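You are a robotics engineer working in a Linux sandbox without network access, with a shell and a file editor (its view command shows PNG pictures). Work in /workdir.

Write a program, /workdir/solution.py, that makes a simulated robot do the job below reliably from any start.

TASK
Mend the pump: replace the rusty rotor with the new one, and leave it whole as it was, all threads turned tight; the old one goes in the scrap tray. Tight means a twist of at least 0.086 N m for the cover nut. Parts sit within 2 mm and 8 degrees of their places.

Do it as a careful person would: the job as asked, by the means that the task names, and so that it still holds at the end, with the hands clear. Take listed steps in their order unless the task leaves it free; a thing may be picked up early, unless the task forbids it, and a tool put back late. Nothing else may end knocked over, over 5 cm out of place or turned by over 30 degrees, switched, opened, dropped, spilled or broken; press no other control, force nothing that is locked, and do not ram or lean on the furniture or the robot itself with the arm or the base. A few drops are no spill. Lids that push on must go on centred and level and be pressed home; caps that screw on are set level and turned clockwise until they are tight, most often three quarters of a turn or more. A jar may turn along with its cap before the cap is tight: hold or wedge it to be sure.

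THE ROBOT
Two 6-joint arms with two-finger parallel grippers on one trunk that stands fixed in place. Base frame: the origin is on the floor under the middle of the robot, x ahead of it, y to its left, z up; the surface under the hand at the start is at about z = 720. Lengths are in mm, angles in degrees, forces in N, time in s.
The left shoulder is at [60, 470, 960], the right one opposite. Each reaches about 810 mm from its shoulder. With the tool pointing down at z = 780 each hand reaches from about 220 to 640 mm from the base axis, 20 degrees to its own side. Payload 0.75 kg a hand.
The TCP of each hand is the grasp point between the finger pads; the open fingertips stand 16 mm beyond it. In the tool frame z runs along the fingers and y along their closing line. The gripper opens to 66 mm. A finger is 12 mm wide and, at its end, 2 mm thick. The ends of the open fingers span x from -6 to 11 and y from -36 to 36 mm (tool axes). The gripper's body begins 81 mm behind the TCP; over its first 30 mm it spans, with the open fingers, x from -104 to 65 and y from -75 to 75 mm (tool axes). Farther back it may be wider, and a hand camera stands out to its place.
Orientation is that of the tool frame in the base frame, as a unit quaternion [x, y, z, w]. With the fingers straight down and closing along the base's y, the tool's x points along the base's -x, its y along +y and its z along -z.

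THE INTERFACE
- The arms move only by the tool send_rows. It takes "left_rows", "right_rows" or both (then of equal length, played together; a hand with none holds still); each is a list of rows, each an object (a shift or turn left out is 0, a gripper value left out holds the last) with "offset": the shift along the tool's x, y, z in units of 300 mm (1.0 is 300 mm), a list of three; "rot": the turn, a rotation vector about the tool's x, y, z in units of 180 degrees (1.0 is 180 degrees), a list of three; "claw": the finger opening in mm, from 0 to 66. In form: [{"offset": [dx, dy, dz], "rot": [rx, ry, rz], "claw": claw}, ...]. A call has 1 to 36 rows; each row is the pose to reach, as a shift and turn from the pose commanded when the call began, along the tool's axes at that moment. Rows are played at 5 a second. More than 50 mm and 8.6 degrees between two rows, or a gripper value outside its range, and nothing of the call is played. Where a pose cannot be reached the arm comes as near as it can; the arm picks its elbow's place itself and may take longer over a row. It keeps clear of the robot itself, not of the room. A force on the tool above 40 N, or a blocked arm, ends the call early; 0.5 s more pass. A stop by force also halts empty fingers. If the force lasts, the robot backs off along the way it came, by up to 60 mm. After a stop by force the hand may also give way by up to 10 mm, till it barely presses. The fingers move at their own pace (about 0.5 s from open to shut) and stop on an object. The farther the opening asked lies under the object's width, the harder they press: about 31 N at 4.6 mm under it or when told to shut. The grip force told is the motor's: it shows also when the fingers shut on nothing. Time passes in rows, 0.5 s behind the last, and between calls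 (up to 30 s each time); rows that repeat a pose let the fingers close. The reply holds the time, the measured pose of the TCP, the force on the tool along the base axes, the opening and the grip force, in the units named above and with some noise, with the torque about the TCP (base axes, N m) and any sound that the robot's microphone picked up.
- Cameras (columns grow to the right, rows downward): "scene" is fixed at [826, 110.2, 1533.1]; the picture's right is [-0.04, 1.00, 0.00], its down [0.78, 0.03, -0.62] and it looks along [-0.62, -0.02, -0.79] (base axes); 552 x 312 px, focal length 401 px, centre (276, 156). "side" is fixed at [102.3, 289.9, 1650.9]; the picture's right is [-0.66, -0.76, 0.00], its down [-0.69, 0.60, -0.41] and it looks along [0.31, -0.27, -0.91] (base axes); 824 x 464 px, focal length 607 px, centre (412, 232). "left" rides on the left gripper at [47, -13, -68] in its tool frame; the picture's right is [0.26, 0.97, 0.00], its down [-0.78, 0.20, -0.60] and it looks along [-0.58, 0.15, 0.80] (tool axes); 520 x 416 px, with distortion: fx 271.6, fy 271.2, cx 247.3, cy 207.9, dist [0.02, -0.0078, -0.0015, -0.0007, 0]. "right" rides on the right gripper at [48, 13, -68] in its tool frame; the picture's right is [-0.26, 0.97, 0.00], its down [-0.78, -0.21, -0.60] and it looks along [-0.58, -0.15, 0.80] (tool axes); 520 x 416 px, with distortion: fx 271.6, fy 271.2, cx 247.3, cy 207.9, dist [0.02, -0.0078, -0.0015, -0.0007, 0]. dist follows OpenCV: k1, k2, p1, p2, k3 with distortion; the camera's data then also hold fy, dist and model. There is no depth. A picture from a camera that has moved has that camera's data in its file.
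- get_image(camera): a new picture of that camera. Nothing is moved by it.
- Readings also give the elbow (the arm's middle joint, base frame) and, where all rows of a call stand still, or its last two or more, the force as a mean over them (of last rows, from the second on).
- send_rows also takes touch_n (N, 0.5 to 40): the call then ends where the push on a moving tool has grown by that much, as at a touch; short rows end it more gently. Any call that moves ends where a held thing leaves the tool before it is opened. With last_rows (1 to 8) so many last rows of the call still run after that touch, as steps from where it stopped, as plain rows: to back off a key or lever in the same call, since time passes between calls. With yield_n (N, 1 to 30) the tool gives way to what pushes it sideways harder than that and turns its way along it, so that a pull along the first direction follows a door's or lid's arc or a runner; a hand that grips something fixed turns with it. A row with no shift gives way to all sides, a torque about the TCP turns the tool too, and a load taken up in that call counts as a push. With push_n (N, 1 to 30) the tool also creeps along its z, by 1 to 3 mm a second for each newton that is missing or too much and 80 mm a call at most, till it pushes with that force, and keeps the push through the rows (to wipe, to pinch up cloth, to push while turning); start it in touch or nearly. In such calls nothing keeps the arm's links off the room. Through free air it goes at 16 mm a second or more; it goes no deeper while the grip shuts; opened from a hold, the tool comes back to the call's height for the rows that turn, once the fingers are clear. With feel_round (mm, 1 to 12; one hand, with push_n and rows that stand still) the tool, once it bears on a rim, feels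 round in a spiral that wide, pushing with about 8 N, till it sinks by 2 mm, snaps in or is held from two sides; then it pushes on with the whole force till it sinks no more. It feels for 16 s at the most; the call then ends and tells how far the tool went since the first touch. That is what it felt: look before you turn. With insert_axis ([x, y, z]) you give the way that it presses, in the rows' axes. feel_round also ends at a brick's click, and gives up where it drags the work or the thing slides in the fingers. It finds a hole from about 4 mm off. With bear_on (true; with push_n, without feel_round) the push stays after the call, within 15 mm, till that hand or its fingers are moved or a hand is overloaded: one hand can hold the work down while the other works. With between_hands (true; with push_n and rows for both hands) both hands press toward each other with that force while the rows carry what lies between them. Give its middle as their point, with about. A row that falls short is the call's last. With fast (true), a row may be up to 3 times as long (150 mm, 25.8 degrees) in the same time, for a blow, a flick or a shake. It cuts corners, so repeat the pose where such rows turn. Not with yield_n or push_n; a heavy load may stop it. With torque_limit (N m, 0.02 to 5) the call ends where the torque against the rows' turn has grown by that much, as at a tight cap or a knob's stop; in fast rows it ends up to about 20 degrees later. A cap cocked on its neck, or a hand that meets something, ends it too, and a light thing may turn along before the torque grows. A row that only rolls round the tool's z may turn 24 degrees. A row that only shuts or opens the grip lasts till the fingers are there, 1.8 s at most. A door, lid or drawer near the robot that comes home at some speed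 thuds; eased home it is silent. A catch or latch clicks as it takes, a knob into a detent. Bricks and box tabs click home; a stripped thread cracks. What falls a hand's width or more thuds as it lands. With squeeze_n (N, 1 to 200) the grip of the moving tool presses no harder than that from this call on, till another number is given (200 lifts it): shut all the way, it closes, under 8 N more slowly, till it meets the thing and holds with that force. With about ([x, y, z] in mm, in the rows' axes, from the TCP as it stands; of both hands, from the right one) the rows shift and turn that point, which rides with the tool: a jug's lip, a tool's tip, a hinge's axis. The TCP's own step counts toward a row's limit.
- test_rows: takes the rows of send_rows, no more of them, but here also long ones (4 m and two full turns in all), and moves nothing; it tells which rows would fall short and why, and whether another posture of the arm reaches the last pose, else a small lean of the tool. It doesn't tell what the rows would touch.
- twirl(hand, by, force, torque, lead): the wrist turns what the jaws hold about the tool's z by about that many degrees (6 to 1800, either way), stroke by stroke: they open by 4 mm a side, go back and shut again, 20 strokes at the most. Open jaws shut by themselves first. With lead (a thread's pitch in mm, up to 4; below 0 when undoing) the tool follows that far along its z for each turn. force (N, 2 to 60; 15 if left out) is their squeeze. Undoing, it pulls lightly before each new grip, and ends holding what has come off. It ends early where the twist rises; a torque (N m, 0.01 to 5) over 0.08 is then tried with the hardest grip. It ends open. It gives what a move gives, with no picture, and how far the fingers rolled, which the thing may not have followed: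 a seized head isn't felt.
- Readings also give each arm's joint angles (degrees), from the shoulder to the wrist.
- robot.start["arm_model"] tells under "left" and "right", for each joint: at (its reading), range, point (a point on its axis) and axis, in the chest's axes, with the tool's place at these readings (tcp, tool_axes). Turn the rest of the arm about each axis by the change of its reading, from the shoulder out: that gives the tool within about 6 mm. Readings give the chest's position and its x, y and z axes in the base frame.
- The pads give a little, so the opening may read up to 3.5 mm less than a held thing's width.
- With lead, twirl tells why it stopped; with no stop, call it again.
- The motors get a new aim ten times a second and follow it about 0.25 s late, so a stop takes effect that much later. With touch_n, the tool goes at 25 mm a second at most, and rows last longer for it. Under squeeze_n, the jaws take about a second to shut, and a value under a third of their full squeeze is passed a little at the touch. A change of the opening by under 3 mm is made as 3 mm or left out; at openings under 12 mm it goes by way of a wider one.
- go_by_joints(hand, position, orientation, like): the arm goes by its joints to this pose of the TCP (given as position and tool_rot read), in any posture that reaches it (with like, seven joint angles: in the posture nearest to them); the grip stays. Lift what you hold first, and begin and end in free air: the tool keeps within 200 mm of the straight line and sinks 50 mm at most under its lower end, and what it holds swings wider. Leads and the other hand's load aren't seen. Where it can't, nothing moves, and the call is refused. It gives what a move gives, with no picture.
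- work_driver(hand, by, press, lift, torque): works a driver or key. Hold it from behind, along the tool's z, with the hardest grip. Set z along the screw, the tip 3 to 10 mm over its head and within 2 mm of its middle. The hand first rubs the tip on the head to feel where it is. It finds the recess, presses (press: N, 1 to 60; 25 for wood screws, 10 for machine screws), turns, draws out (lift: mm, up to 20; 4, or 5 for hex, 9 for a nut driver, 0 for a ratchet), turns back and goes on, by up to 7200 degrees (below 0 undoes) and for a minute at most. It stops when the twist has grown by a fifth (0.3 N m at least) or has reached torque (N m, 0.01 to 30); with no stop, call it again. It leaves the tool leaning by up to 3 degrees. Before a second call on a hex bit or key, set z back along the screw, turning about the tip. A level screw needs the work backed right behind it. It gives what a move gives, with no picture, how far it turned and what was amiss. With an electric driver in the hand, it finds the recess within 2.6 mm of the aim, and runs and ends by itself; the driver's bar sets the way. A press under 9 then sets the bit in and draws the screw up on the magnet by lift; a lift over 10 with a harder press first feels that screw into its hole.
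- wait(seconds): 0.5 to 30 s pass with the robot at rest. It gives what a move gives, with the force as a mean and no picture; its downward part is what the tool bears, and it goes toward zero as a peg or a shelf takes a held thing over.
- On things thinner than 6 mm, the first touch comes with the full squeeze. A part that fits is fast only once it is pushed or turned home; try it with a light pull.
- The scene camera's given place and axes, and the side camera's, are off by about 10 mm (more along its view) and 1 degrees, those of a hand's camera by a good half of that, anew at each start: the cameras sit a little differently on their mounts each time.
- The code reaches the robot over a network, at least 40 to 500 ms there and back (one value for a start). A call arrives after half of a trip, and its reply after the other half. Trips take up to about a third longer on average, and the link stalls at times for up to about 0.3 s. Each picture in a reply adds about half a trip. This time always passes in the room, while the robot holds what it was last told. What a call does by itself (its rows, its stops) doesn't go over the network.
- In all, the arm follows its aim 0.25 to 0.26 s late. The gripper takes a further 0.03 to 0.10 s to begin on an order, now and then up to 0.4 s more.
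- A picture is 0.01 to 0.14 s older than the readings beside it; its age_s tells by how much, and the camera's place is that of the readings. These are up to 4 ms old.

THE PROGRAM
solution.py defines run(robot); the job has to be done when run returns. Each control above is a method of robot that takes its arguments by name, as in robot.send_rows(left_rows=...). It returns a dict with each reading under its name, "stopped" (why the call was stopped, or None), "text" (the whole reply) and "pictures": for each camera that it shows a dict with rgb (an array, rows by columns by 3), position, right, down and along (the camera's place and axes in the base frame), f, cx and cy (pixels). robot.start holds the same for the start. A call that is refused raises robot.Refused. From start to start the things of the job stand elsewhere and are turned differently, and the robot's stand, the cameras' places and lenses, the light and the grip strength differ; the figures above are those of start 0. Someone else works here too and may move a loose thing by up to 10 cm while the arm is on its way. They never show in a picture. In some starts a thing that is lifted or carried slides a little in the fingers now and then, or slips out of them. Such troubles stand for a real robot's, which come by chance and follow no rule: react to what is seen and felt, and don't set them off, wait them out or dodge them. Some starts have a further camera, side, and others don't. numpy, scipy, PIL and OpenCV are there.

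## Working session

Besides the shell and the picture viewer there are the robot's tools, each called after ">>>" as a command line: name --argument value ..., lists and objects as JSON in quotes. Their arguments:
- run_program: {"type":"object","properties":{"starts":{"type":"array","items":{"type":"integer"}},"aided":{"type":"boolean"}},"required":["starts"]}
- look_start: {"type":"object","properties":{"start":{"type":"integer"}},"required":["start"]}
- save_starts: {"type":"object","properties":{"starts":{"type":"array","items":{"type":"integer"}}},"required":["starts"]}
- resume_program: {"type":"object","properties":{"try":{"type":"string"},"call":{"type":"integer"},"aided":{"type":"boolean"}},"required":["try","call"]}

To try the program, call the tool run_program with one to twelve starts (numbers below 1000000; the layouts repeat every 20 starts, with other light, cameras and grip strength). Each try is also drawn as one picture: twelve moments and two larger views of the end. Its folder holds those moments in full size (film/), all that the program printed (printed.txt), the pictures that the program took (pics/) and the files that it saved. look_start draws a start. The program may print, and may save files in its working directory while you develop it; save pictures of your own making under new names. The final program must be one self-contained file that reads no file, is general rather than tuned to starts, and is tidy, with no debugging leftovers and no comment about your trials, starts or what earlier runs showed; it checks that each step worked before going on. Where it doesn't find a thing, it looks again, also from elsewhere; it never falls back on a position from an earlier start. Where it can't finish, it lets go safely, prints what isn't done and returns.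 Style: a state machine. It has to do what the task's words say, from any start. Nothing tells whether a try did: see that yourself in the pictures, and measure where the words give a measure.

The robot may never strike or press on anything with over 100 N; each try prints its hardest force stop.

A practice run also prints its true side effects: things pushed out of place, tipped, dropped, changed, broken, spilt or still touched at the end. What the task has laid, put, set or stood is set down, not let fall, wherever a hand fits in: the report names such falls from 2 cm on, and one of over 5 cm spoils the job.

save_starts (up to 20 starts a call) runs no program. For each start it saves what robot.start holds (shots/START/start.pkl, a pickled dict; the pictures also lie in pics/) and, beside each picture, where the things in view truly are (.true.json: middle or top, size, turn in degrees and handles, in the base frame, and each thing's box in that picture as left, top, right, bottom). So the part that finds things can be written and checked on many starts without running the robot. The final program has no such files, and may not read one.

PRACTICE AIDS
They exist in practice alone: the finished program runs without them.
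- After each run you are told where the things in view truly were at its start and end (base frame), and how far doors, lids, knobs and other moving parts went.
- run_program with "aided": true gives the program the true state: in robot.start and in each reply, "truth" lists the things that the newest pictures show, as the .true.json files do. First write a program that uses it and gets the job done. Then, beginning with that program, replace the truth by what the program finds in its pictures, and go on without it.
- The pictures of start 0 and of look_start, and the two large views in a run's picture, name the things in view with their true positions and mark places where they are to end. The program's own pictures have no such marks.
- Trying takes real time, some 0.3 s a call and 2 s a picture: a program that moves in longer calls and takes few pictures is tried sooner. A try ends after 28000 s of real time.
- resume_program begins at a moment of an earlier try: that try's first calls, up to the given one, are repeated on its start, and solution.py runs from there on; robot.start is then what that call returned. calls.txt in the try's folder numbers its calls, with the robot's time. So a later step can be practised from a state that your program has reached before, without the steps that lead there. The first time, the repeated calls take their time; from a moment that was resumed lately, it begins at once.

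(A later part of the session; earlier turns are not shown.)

>>> run_program --starts '[168,169,170,171,172,173]' --aided true

```text
start 168: the program ran to its end; ended at 876 s after 462 calls; force stops 0; side effects: none; picture: runs/050_start168/film.png
truly, at the start (base frame, mm): rotor middle [454.0, 4.0, 751.0], turned -5.0 degrees; pump cover middle [370.0, 120.0, 786.0], turned -90.0 degrees; cover nut middle [370.0, 168.0, 788.0], turned -90.0 degrees; cover nut middle [370.0, 72.0, 788.0], turned -90.0 degrees; rusty rotor middle [370.0, 120.0, 781.0], turned -90.0 degrees; scrap top [410.0, 290.0, 724.0], turned -90.0 degrees; kitchen roll middle [620.0, 320.0, 835.0], turned 90.0 degrees; rotor rest middle [440.0, -50.0, 731.0], turned -90.0 degrees; scrap tray middle [410.0, 290.0, 735.0], turned -90.0 degrees; leaflet middle [634.0, 38.0, 853.0], turned -90.0 degrees; folded blue shorts middle [329.0, -362.0, 744.0], turned -89.0 degrees; folded blue shorts middle [333.0, -358.0, 728.0], turned -91.0 degrees
truly, at the end (base frame, mm): outer rotor ring middle [370.0, 123.0, 767.0], turned -89.0 degrees; rotor middle [454.0, 4.0, 751.0], turned -5.0 degrees; pump cover middle [327.0, 400.0, 732.0], turned -139.0 degrees; cover nut middle [279.0, 213.0, 725.0], turned -30.0 degrees; cover nut middle [278.0, 68.0, 725.0], turned 60.0 degrees; rusty rotor middle [371.0, 119.0, 781.0], turned -91.0 degrees; scrap top [410.0, 290.0, 724.0], turned -90.0 degrees; scrap tray middle [410.0, 290.0, 735.0], turned -90.0 degrees; kitchen roll middle [620.0, 320.0, 835.0], turned 90.0 degrees; folded blue shorts middle [329.0, -362.0, 744.0], turned -89.0 degrees; folded blue shorts middle [333.0, -358.0, 728.0], turned -91.0 degrees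; leaflet middle [634.0, 38.0, 853.0], turned -90.0 degrees; rotor rest middle [440.0, -50.0, 731.0], turned -90.0 degrees; oil can middle [820.0, 320.0, 813.0], turned 160.0 degrees
Setback in turn_cover_over: the cover slipped out of the fingers
0 ['turn_cover_over', 'turn_cover_over'] [ -92. -160.   12.] 0
Setback in check: the left hand can't reach that far
Setback in check: the left hand can't reach that far
Setback in check: the left hand can't reach that far
Setback in check: the left hand can't reach that far
Setback in check: the left hand can't reach that far
Setback in check: the left hand can't reach that far
Setback in check: the left hand can't reach that far
Setback in check: the left hand can't reach that far
Setback in check: the left hand can't reach that far
Stopped, as the left hand can't reach that far. Not done: scrap old rotor, fit new rotor, put cover on, put nut on
1 ['finish'] [ -94. -157.   28.] 0

start 169: the program ran to its end; ended at 1691 s after 859 calls; force stops 0; side effects: none; picture: runs/050_start169/film.png
truly, at the start (base frame, mm): rotor middle [448.0, -33.0, 751.0], turned 47.0 degrees; pump cover middle [320.0, 20.0, 786.0], turned -90.0 degrees; cover nut middle [320.0, 68.0, 788.0], turned -90.0 degrees; cover nut middle [320.0, -28.0, 788.0], turned -90.0 degrees; rusty rotor middle [320.0, 20.0, 781.0], turned -90.0 degrees; scrap top [360.0, 190.0, 724.0], turned -90.0 degrees; rotor rest middle [390.0, -150.0, 731.0], turned -90.0 degrees; leaflet middle [584.0, -62.0, 853.0], turned -90.0 degrees; scrap tray middle [360.0, 190.0, 735.0], turned -90.0 degrees; kitchen roll middle [570.0, 220.0, 835.0], turned 90.0 degrees; folded blue shorts middle [279.0, -462.0, 744.0], turned -89.0 degrees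; folded blue shorts middle [283.0, -458.0, 728.0], turned -91.0 degrees
truly, at the end (base frame, mm): 
flip: the right hand can't reach that far
Setback in turn_cover_over: there is no room for the cover
0 ['turn_cover_over', 'clear_away'] [ -38. -177.   12.] 0
flip: the cover slipped out of the fingers
1 [] [ -71. -160.   12.] 0
flip: the cover is no longer where it was
2 [] [ -76. -220.   12.] 0
3 ['turn_cover_over'] [-78. 291.  12.] 0
Setback in turn_cover_over: no hand can move the cover from where it is
Setback in turn_cover_over: no hand can move the cover from where it is
Setback in turn_cover_over: no hand can move the cover from where it is
Setback in turn_cover_over: no hand can move the cover from where it is
Setback in turn_cover_over: no hand can move the cover from where it is
Setback in push_clear: no hand can move the cover from where it is
Setback in turn_cover_over: no hand can move the cover from where it is
Setback in push_clear: no hand can move the cover from where it is
Setback in turn_cover_over: no hand can move the cover from where it is
Setback in push_clear: no hand can move the cover from where it is
Setback in turn_cover_over: no hand can move the cover from where it is
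Setback in push_clear: no hand can move the cover from where it is
Setback in turn_cover_over: no hand can move the cover from where it is
Stopped, as no hand can move the cover from where it is. Not done: scrap old rotor, fit new rotor, put cover on, put nut on
4 ['turn_cover_over', 'push_clear', 'turn_cover_over', 'push_clear', 'turn_cover_over', 'push_clear', 'turn_cover_over', 'push_clear', 'turn_cover_over', 'push_clear', 'turn_cover_over', 'push_clear', 'turn_cover_over', 'push_clear', 'turn_cover_over', 'push_clear', 'turn_cover_over', 'finish'] [-77. 148.  12.] 180

start 170: the program ran to its end; ended at 1113 s after 567 calls; force stops 0; side effects: none; picture: runs/050_start170/film.png
truly, at the start (base frame, mm): rotor middle [425.0, -41.0, 751.0], turned 122.0 degrees; pump cover middle [320.0, 70.0, 786.0], turned -90.0 degrees; cover nut middle [320.0, 118.0, 788.0], turned -90.0 degrees; cover nut middle [320.0, 22.0, 788.0], turned -90.0 degrees; rusty rotor middle [320.0, 70.0, 781.0], turned -90.0 degrees; scrap top [360.0, 240.0, 724.0], turned -90.0 degrees; rotor rest middle [390.0, -100.0, 731.0], turned -90.0 degrees; kitchen roll middle [570.0, 270.0, 835.0], turned 90.0 degrees; scrap tray middle [360.0, 240.0, 735.0], turned -90.0 degrees; leaflet middle [584.0, -12.0, 853.0], turned -90.0 degrees; folded blue shorts middle [279.0, -412.0, 744.0], turned -89.0 degrees; folded blue shorts middle [283.0, -408.0, 728.0], turned -91.0 degrees
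truly, at the end (base frame, mm): outer rotor ring middle [320.0, 73.0, 767.0], turned -90.0 degrees; rotor middle [425.0, -41.0, 751.0], turned 122.0 degrees; pump cover middle [265.0, 233.0, 736.0], turned 141.0 degrees; cover nut middle [409.0, 134.0, 725.0], turned 60.0 degrees; cover nut middle [303.0, -171.0, 725.0], turned 24.0 degrees; rusty rotor middle [320.0, 70.0, 781.0], turned -90.0 degrees; scrap top [362.0, 240.0, 724.0], turned -90.0 degrees; scrap tray middle [362.0, 240.0, 735.0], turned -90.0 degrees; kitchen roll middle [587.0, 273.0, 835.0], turned 91.0 degrees; folded blue shorts middle [279.0, -412.0, 744.0], turned -89.0 degrees; folded blue shorts middle [283.0, -408.0, 728.0], turned -91.0 degrees; leaflet middle [584.0, -12.0, 853.0], turned -90.0 degrees; rotor rest middle [390.0, -100.0, 731.0], turned -90.0 degrees; oil can middle [770.0, 270.0, 813.0], turned 160.0 degrees; wooden stool middle [698.0, -458.0, 930.0], turned 90.0 degrees
flip: the cover is no longer where it was
0 [] [-116. -119.   12.] 0
Setback in turn_cover_over: the cover doesn't come to stand at the right height
1 ['turn_cover_over', 'clear_away'] [ -12. -141.   12.] 0
Setback in check: the left hand can't reach that far
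Setback in check: the left hand can't reach that far
Setback in check: the left hand can't reach that far
Setback in check: the left hand can't reach that far
Setback in check: the left hand can't reach that far
Setback in check: the left hand can't reach that far
Setback in check: the left hand can't reach that far
Setback in check: the left hand can't reach that far
Setback in check: the left hand can't reach that far
Stopped, as the left hand can't reach that far. Not done: scrap old rotor, fit new rotor, put cover on, put nut on
2 ['finish'] [ -12. -138.   26.] 0

start 171: the program ran to its end; ended at 1444 s after 770 calls; force stops 0; side effects: none; picture: runs/050_start171/film.png
truly, at the start (base frame, mm): rotor middle [422.0, -232.0, 751.0], turned 103.0 degrees; pump cover middle [370.0, -30.0, 786.0], turned -90.0 degrees; cover nut middle [370.0, 18.0, 788.0], turned -90.0 degrees; cover nut middle [370.0, -78.0, 788.0], turned -90.0 degrees; rusty rotor middle [370.0, -30.0, 781.0], turned -90.0 degrees; scrap top [410.0, 140.0, 724.0], turned -90.0 degrees; rotor rest middle [378.0, -234.0, 731.0], turned -86.0 degrees; scrap tray middle [410.0, 140.0, 735.0], turned -90.0 degrees; leaflet middle [634.0, -112.0, 853.0], turned -90.0 degrees; kitchen roll middle [620.0, 170.0, 835.0], turned 90.0 degrees; folded blue shorts middle [329.0, -512.0, 744.0], turned -89.0 degrees; folded blue shorts middle [333.0, -508.0, 728.0], turned -91.0 degrees
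truly, at the end (base frame, mm): outer rotor ring middle [370.0, -27.0, 767.0], turned -90.0 degrees; rotor middle [422.0, -232.0, 751.0], turned 103.0 degrees; pump cover middle [259.0, 152.0, 732.0], turned -45.0 degrees; cover nut middle [275.0, 64.0, 725.0], turned -30.0 degrees; cover nut middle [440.0, -153.0, 725.0], turned 14.0 degrees; rusty rotor middle [370.0, -30.0, 781.0], turned -91.0 degrees; scrap top [410.0, 140.0, 724.0], turned -90.0 degrees; scrap tray middle [410.0, 140.0, 735.0], turned -90.0 degrees; rotor rest middle [378.0, -234.0, 731.0], turned -86.0 degrees; folded blue shorts middle [329.0, -512.0, 744.0], turned -89.0 degrees; leaflet middle [634.0, -112.0, 853.0], turned -90.0 degrees; folded blue shorts middle [333.0, -508.0, 728.0], turned -91.0 degrees; kitchen roll middle [620.0, 170.0, 835.0], turned 90.0 degrees
flip: the right hand can't reach that far
Setback in turn_cover_over: the left camera doesn't show the cover
Setback in turn_cover_over: the fingers missed the cover
Setback in turn_cover_over: the cover didn't stay as it was set down
0 ['turn_cover_over', 'clear_away', 'turn_cover_over', 'clear_away', 'turn_cover_over'] [ -71. -106.   12.] 0
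flip: the right hand can't reach that far
1 ['turn_cover_over'] [-113.  172.   12.] 0
2 ['turn_cover_over'] [-111.  182.   12.] 0

start 172: the program ran to its end; ended at 1633 s after 702 calls; force stops 0; side effects: none; picture: runs/050_start172/film.png
truly, at the start (base frame, mm): rotor middle [546.0, -91.0, 751.0], turned 145.0 degrees; pump cover middle [420.0, -30.0, 786.0], turned -90.0 degrees; cover nut middle [420.0, 18.0, 788.0], turned -90.0 degrees; cover nut middle [420.0, -78.0, 788.0], turned -90.0 degrees; rusty rotor middle [420.0, -30.0, 781.0], turned -90.0 degrees; scrap top [460.0, 140.0, 724.0], turned -90.0 degrees; rotor rest middle [490.0, -200.0, 731.0], turned -90.0 degrees; scrap tray middle [460.0, 140.0, 735.0], turned -90.0 degrees; leaflet middle [684.0, -112.0, 853.0], turned -90.0 degrees
truly, at the end (base frame, mm): outer rotor ring middle [420.0, -27.0, 767.0], turned -90.0 degrees; rotor middle [546.0, -91.0, 751.0], turned 145.0 degrees; pump cover middle [283.0, 8.0, 732.0], turned 45.0 degrees; cover nut middle [337.0, 80.0, 725.0], turned -29.0 degrees; cover nut middle [364.0, -153.0, 725.0], turned -121.0 degrees; rusty rotor middle [420.0, -30.0, 781.0], turned -90.0 degrees; scrap top [460.0, 140.0, 724.0], turned -90.0 degrees; scrap tray middle [460.0, 140.0, 735.0], turned -90.0 degrees; rotor rest middle [490.0, -200.0, 731.0], turned -90.0 degrees; folded blue shorts middle [379.0, -512.0, 744.0], turned -89.0 degrees; leaflet middle [684.0, -112.0, 853.0], turned -90.0 degrees; folded blue shorts middle [383.0, -508.0, 728.0], turned -91.0 degrees; kitchen roll middle [670.0, 170.0, 835.0], turned 90.0 degrees
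flip: the left hand was stopped on its way
0 ['clear_away'] [-118.   11.   12.] 0
1 ['turn_cover_over'] [-119.  210.   12.] 0
2 [] [-120.   45.   12.] 0
3 [] [-131. -127.   12.] 0
Setback in turn_cover_over: the cover slipped out of the fingers
4 ['turn_cover_over', 'turn_cover_over'] [-137.   38.   12.] 0

start 173: the program ran to its end; ended at 1320 s after 661 calls; force stops 0; side effects: none; picture: runs/050_start173/film.png
truly, at the start (base frame, mm): rotor middle [299.0, -55.0, 751.0], turned -77.0 degrees; pump cover middle [370.0, 20.0, 786.0], turned -90.0 degrees; cover nut middle [370.0, 68.0, 788.0], turned -90.0 degrees; cover nut middle [370.0, -28.0, 788.0], turned -90.0 degrees; rusty rotor middle [370.0, 20.0, 781.0], turned -90.0 degrees; scrap top [410.0, 190.0, 724.0], turned -90.0 degrees; rotor rest middle [440.0, -150.0, 731.0], turned -90.0 degrees; scrap tray middle [410.0, 190.0, 735.0], turned -90.0 degrees; kitchen roll middle [620.0, 220.0, 835.0], turned 90.0 degrees; leaflet middle [634.0, -62.0, 853.0], turned -90.0 degrees; folded blue shorts middle [329.0, -462.0, 744.0], turned -89.0 degrees; folded blue shorts middle [333.0, -458.0, 728.0], turned -91.0 degrees
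truly, at the end (base frame, mm): outer rotor ring middle [370.0, 23.0, 767.0], turned -90.0 degrees; rotor middle [298.0, -116.0, 733.0], turned 177.0 degrees; pump cover middle [261.0, 121.0, 732.0], turned 45.0 degrees; cover nut middle [319.0, 77.0, 725.0], turned 117.0 degrees; cover nut middle [368.0, -102.0, 725.0], turned 14.0 degrees; rusty rotor middle [370.0, 20.0, 781.0], turned -89.0 degrees; scrap top [411.0, 190.0, 724.0], turned -90.0 degrees; scrap tray middle [411.0, 190.0, 735.0], turned -90.0 degrees; rotor rest middle [440.0, -150.0, 731.0], turned -90.0 degrees; folded blue shorts middle [329.0, -462.0, 744.0], turned -89.0 degrees; leaflet middle [634.0, -62.0, 853.0], turned -90.0 degrees; folded blue shorts middle [333.0, -458.0, 728.0], turned -91.0 degrees; kitchen roll middle [620.0, 220.0, 835.0], turned 90.0 degrees
0 ['turn_cover_over'] [-108.  174.   12.] 0
flip: the left hand can't reach that far
1 ['turn_cover_over'] [  -1. -231.   12.] 0
Setback in turn_cover_over: no hand can move the cover from where it is
2 ['turn_cover_over', 'push_clear', 'turn_cover_over'] [-109.  101.   12.] 0
```

```bash
cd /workdir; for s in 168 170 169 171 173 172; do echo "== $s"; grep -E "TROUBLE" runs/050_start$s/log.txt | grep -E " (move|correct|grip|touch_down|easiest|hand_over) " | sed -E 's/  +/ /g' | cut -c1-60,61-190 | uniq -f2 | head -12 | cut -c1-190; done
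```

```text
== 168
[349 649s] move right <-48.5 -179.4 85.5 yaw -12 lean 39.0 -7.1 v> 12 None TROUBLE the cover slipped out of the fingers
[446 856s] move left <-11.7 199.0 242.2 yaw -27 lean 68.7 9.3 v> 20 None TROUBLE the left hand can't reach that far
[448 859s] move left <-12.4 199.3 242.6 yaw -27 lean 68.8 9.4 v> 20 None TROUBLE the left hand can't reach that far
[450 861s] move left <-12.6 199.5 243.4 yaw -27 lean 69.0 9.3 v> 20 None TROUBLE the left hand can't reach that far
[452 864s] move left <-13.3 199.7 243.6 yaw -27 lean 69.1 9.2 v> 20 None TROUBLE the left hand can't reach that far
[454 866s] move left <-13.8 200.1 244.7 yaw -27 lean 69.4 9.1 v> 20 None TROUBLE the left hand can't reach that far
[456 869s] move left <-14.5 200.6 245.8 yaw -26 lean 69.7 9.1 v> 20 None TROUBLE the left hand can't reach that far
[458 871s] move left <-15.0 201.1 246.3 yaw -26 lean 69.9 9.0 v> 20 None TROUBLE the left hand can't reach that far
[460 874s] move left <-15.9 201.5 246.7 yaw -26 lean 70.0 9.0 v> 20 None TROUBLE the left hand can't reach that far
[462 876s] move left <-17.0 201.9 247.0 yaw -26 lean 70.2 9.0 v> 20 None TROUBLE the left hand can't reach that far
[462 876s] move left <-17.0 201.9 219.9 yaw -26 lean 70.2 9.0 v> 20 None TROUBLE the left hand can't reach that far
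== 170
[485 992s] touch_down Job left <-21.0 -213.0 0.0 yaw 0 lean 0.0 0.0> TROUBLE the cover doesn't come to stand at the right height
[551 1095s] move left <4.0 176.1 235.2 yaw 0 lean 69.2 -0.7 v> 20 None TROUBLE the left hand can't reach that far
[553 1097s] move left <3.8 176.2 235.3 yaw 0 lean 69.2 -0.7 v> 20 None TROUBLE the left hand can't reach that far
[555 1099s] move left <3.7 176.5 235.8 yaw 1 lean 69.3 -0.7 v> 20 None TROUBLE the left hand can't reach that far
[557 1102s] move left <3.7 176.5 235.7 yaw 1 lean 69.3 -0.8 v> 20 None TROUBLE the left hand can't reach that far
[559 1104s] move left <3.6 176.7 235.6 yaw 1 lean 69.2 -0.8 v> 20 None TROUBLE the left hand can't reach that far
[561 1106s] move left <3.5 176.6 235.4 yaw 1 lean 69.2 -0.8 v> 20 None TROUBLE the left hand can't reach that far
[563 1108s] move left <3.1 176.8 235.7 yaw 1 lean 69.3 -0.8 v> 20 None TROUBLE the left hand can't reach that far
[565 1110s] move left <3.0 177.2 236.0 yaw 1 lean 69.4 -0.8 v> 20 None TROUBLE the left hand can't reach that far
[567 1112s] move left <3.3 177.3 235.7 yaw 1 lean 69.3 -0.8 v> 20 None TROUBLE the left hand can't reach that far
[567 1112s] move left <3.3 177.3 218.0 yaw 1 lean 69.3 -0.8 v> 20 None TROUBLE the left hand can't reach that far
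== 169
[323 511s] move right <32.0 -190.5 118.9 yaw 151 lean 68.2 9.7 v> 45 TROUBLE the right hand can't reach that far
[376 638s] easiest Job left [[<-48.0 -177.0 0.0 yaw 0 lean 0.0 0.0> 2.72] [<-21.0 -213.0 0.0 yaw 0 lean 0.0 0.0> 3.29] [<-75.0 -114.0 0.0 yaw 0 lean 0.0 0.0> 3.59] [<-66.0 -213.0 0.0 yaw 0 l
[434 732s] move right <-5.6 -151.2 124.8 yaw 30 lean 68.8 -9.4 v> 12 None TROUBLE the cover slipped out of the fingers
[639 1168s] route Room [right left] cover [[<-32.3 -150.0 70.5 yaw 90 lean 70.0 0.0> 7.16] [<-86.3 111.0 70.5 yaw 90 lean 70.0 0.0> 7.59] [<-86.3 3.0 70.5 yaw 90 lean 70.0 0.0> 7.67] [<-86.3
[639 1168s] arrange Job cover [[<-32.3 -150.0 70.5 yaw 90 lean 70.0 0.0> 7.16] [<-86.3 111.0 70.5 yaw 90 lean 70.0 0.0> 7.59] [<-86.3 3.0 70.5 yaw 90 lean 70.0 0.0> 7.67] [<-86.3 -96.0 70.5 
[639 1168s] turn_cover_over Job TROUBLE no hand can move the cover from where it is
[676 1268s] route Room [right left] cover [[<-32.3 -150.0 70.5 yaw 90 lean 70.0 0.0> 7.16] [<-86.3 102.0 70.5 yaw 90 lean 70.0 0.0> 7.63] [<-86.3 3.0 70.5 yaw 90 lean 70.0 0.0> 7.67] [<-86.3
[676 1268s] arrange Job cover [[<-32.3 -150.0 70.5 yaw 90 lean 70.0 0.0> 7.16] [<-86.3 102.0 70.5 yaw 90 lean 70.0 0.0> 7.63] [<-86.3 3.0 70.5 yaw 90 lean 70.0 0.0> 7.67] [<-86.3 -96.0 70.5 
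[676 1268s] turn_cover_over Job TROUBLE no hand can move the cover from where it is
[710 1372s] route Room [right left] cover [[<-32.3 -150.0 70.5 yaw 90 lean 70.0 0.0> 7.16] [<-86.3 102.0 70.5 yaw 90 lean 70.0 0.0> 7.63] [<-86.3 3.0 70.5 yaw 90 lean 70.0 0.0> 7.67] [<-86.3
[710 1372s] arrange Job cover [[<-32.3 -150.0 70.5 yaw 90 lean 70.0 0.0> 7.16] [<-86.3 102.0 70.5 yaw 90 lean 70.0 0.0> 7.63] [<-86.3 3.0 70.5 yaw 90 lean 70.0 0.0> 7.67] [<-86.3 -96.0 70.5 
[710 1372s] turn_cover_over Job TROUBLE no hand can move the cover from where it is
== 171
[336 554s] move right <-87.8 -106.5 86.2 yaw -61 lean 9.9 68.4 v> 45 TROUBLE the right hand can't reach that far
[378 674s] hand_over Job right left <2.2 -8.3 24.7 yaw -75 lean 9.6 -38.4 v> TROUBLE the left camera doesn't show the cover
[459 800s] grip Job left cover <0.0 5.1 27.6 yaw -90 lean 0.0 40.0 v> TROUBLE the fingers missed the cover
[462 812s] hand_over Job right left <0.0 5.1 27.6 yaw -90 lean 0.0 40.0 v> TROUBLE the fingers missed the cover
[594 1070s] move right <-21.3 -61.9 116.7 yaw -3 lean 69.9 0.2 v> 45 TROUBLE the right hand can't reach that far
== 173
[442 789s] move left <-48.2 115.9 118.7 yaw -152 lean 68.3 -9.6 v> 45 TROUBLE the left hand can't reach that far
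[570 1102s] route Room [right left] cover [[<-113.3 -6.0 70.5 yaw 90 lean 70.0 0.0> 6.61] [<-113.3 102.0 70.5 yaw 90 lean 70.0 0.0> 7.14] [<-104.3 174.0 70.5 yaw 90 lean 70.0 0.0> 7.56] [<-1
[570 1102s] arrange Job cover [[<-113.3 -6.0 70.5 yaw 90 lean 70.0 0.0> 6.61] [<-113.3 102.0 70.5 yaw 90 lean 70.0 0.0> 7.14] [<-104.3 174.0 70.5 yaw 90 lean 70.0 0.0> 7.56] [<-131.3 -78.0 7
[570 1102s] turn_cover_over Job TROUBLE no hand can move the cover from where it is
== 172
[332 632s] move left <-121.4 19.2 172.3 yaw 60 lean -9.7 68.4 v> 12 None TROUBLE the left hand was stopped on its way
[606 1374s] move right <-129.4 -134.0 54.6 yaw 92 lean -1.4 39.7 v> 3 TROUBLE the cover slipped out of the fingers
```

```bash
cd /workdir && ls && wc -l src/*.py
```

```text
aid.py
bak
build.py
data.py
dev.py
ed.py
ev.sh
exp1.py
exp10.py
exp11.py
exp12.py
exp13.py
exp14.py
exp2.py
exp3.py
exp4.py
exp5.py
exp6.py
exp7.py
exp8.py
exp9.py
inject.py
kin.py
lg.sh
lint.py
mont.py
off.py
par.sh
pics
runs
sc.py
shots
show.py
sol.py
solution.py
src
start0
t1.py
t2.py
t20.py
t21.py
t22.py
t23.py
t24.py
t25.py
t26.py
t27.py
t28.py
t29.py
t3.py
t30.py
t31.py
t32.py
t33.py
t34.py
t35.py
t36.py
t37.py
t38.py
t39.py
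t4.py
t40.py
t41.py
t42.py
t43.py
t44.py
t45.py
t46.py
t47.py
t48.py
t49.py
t5.py
t50.py
t51.py
t52.py
t53.py
t54.py
t6.py
t7.py
t8.py
t9.py
tt.py
util.py
v
vis.py
  120 src/a_geom.py
  423 src/b_vision.py
  324 src/c_arm.py
  259 src/d_plan.py
  758 src/e_job.py
 1884 total
```

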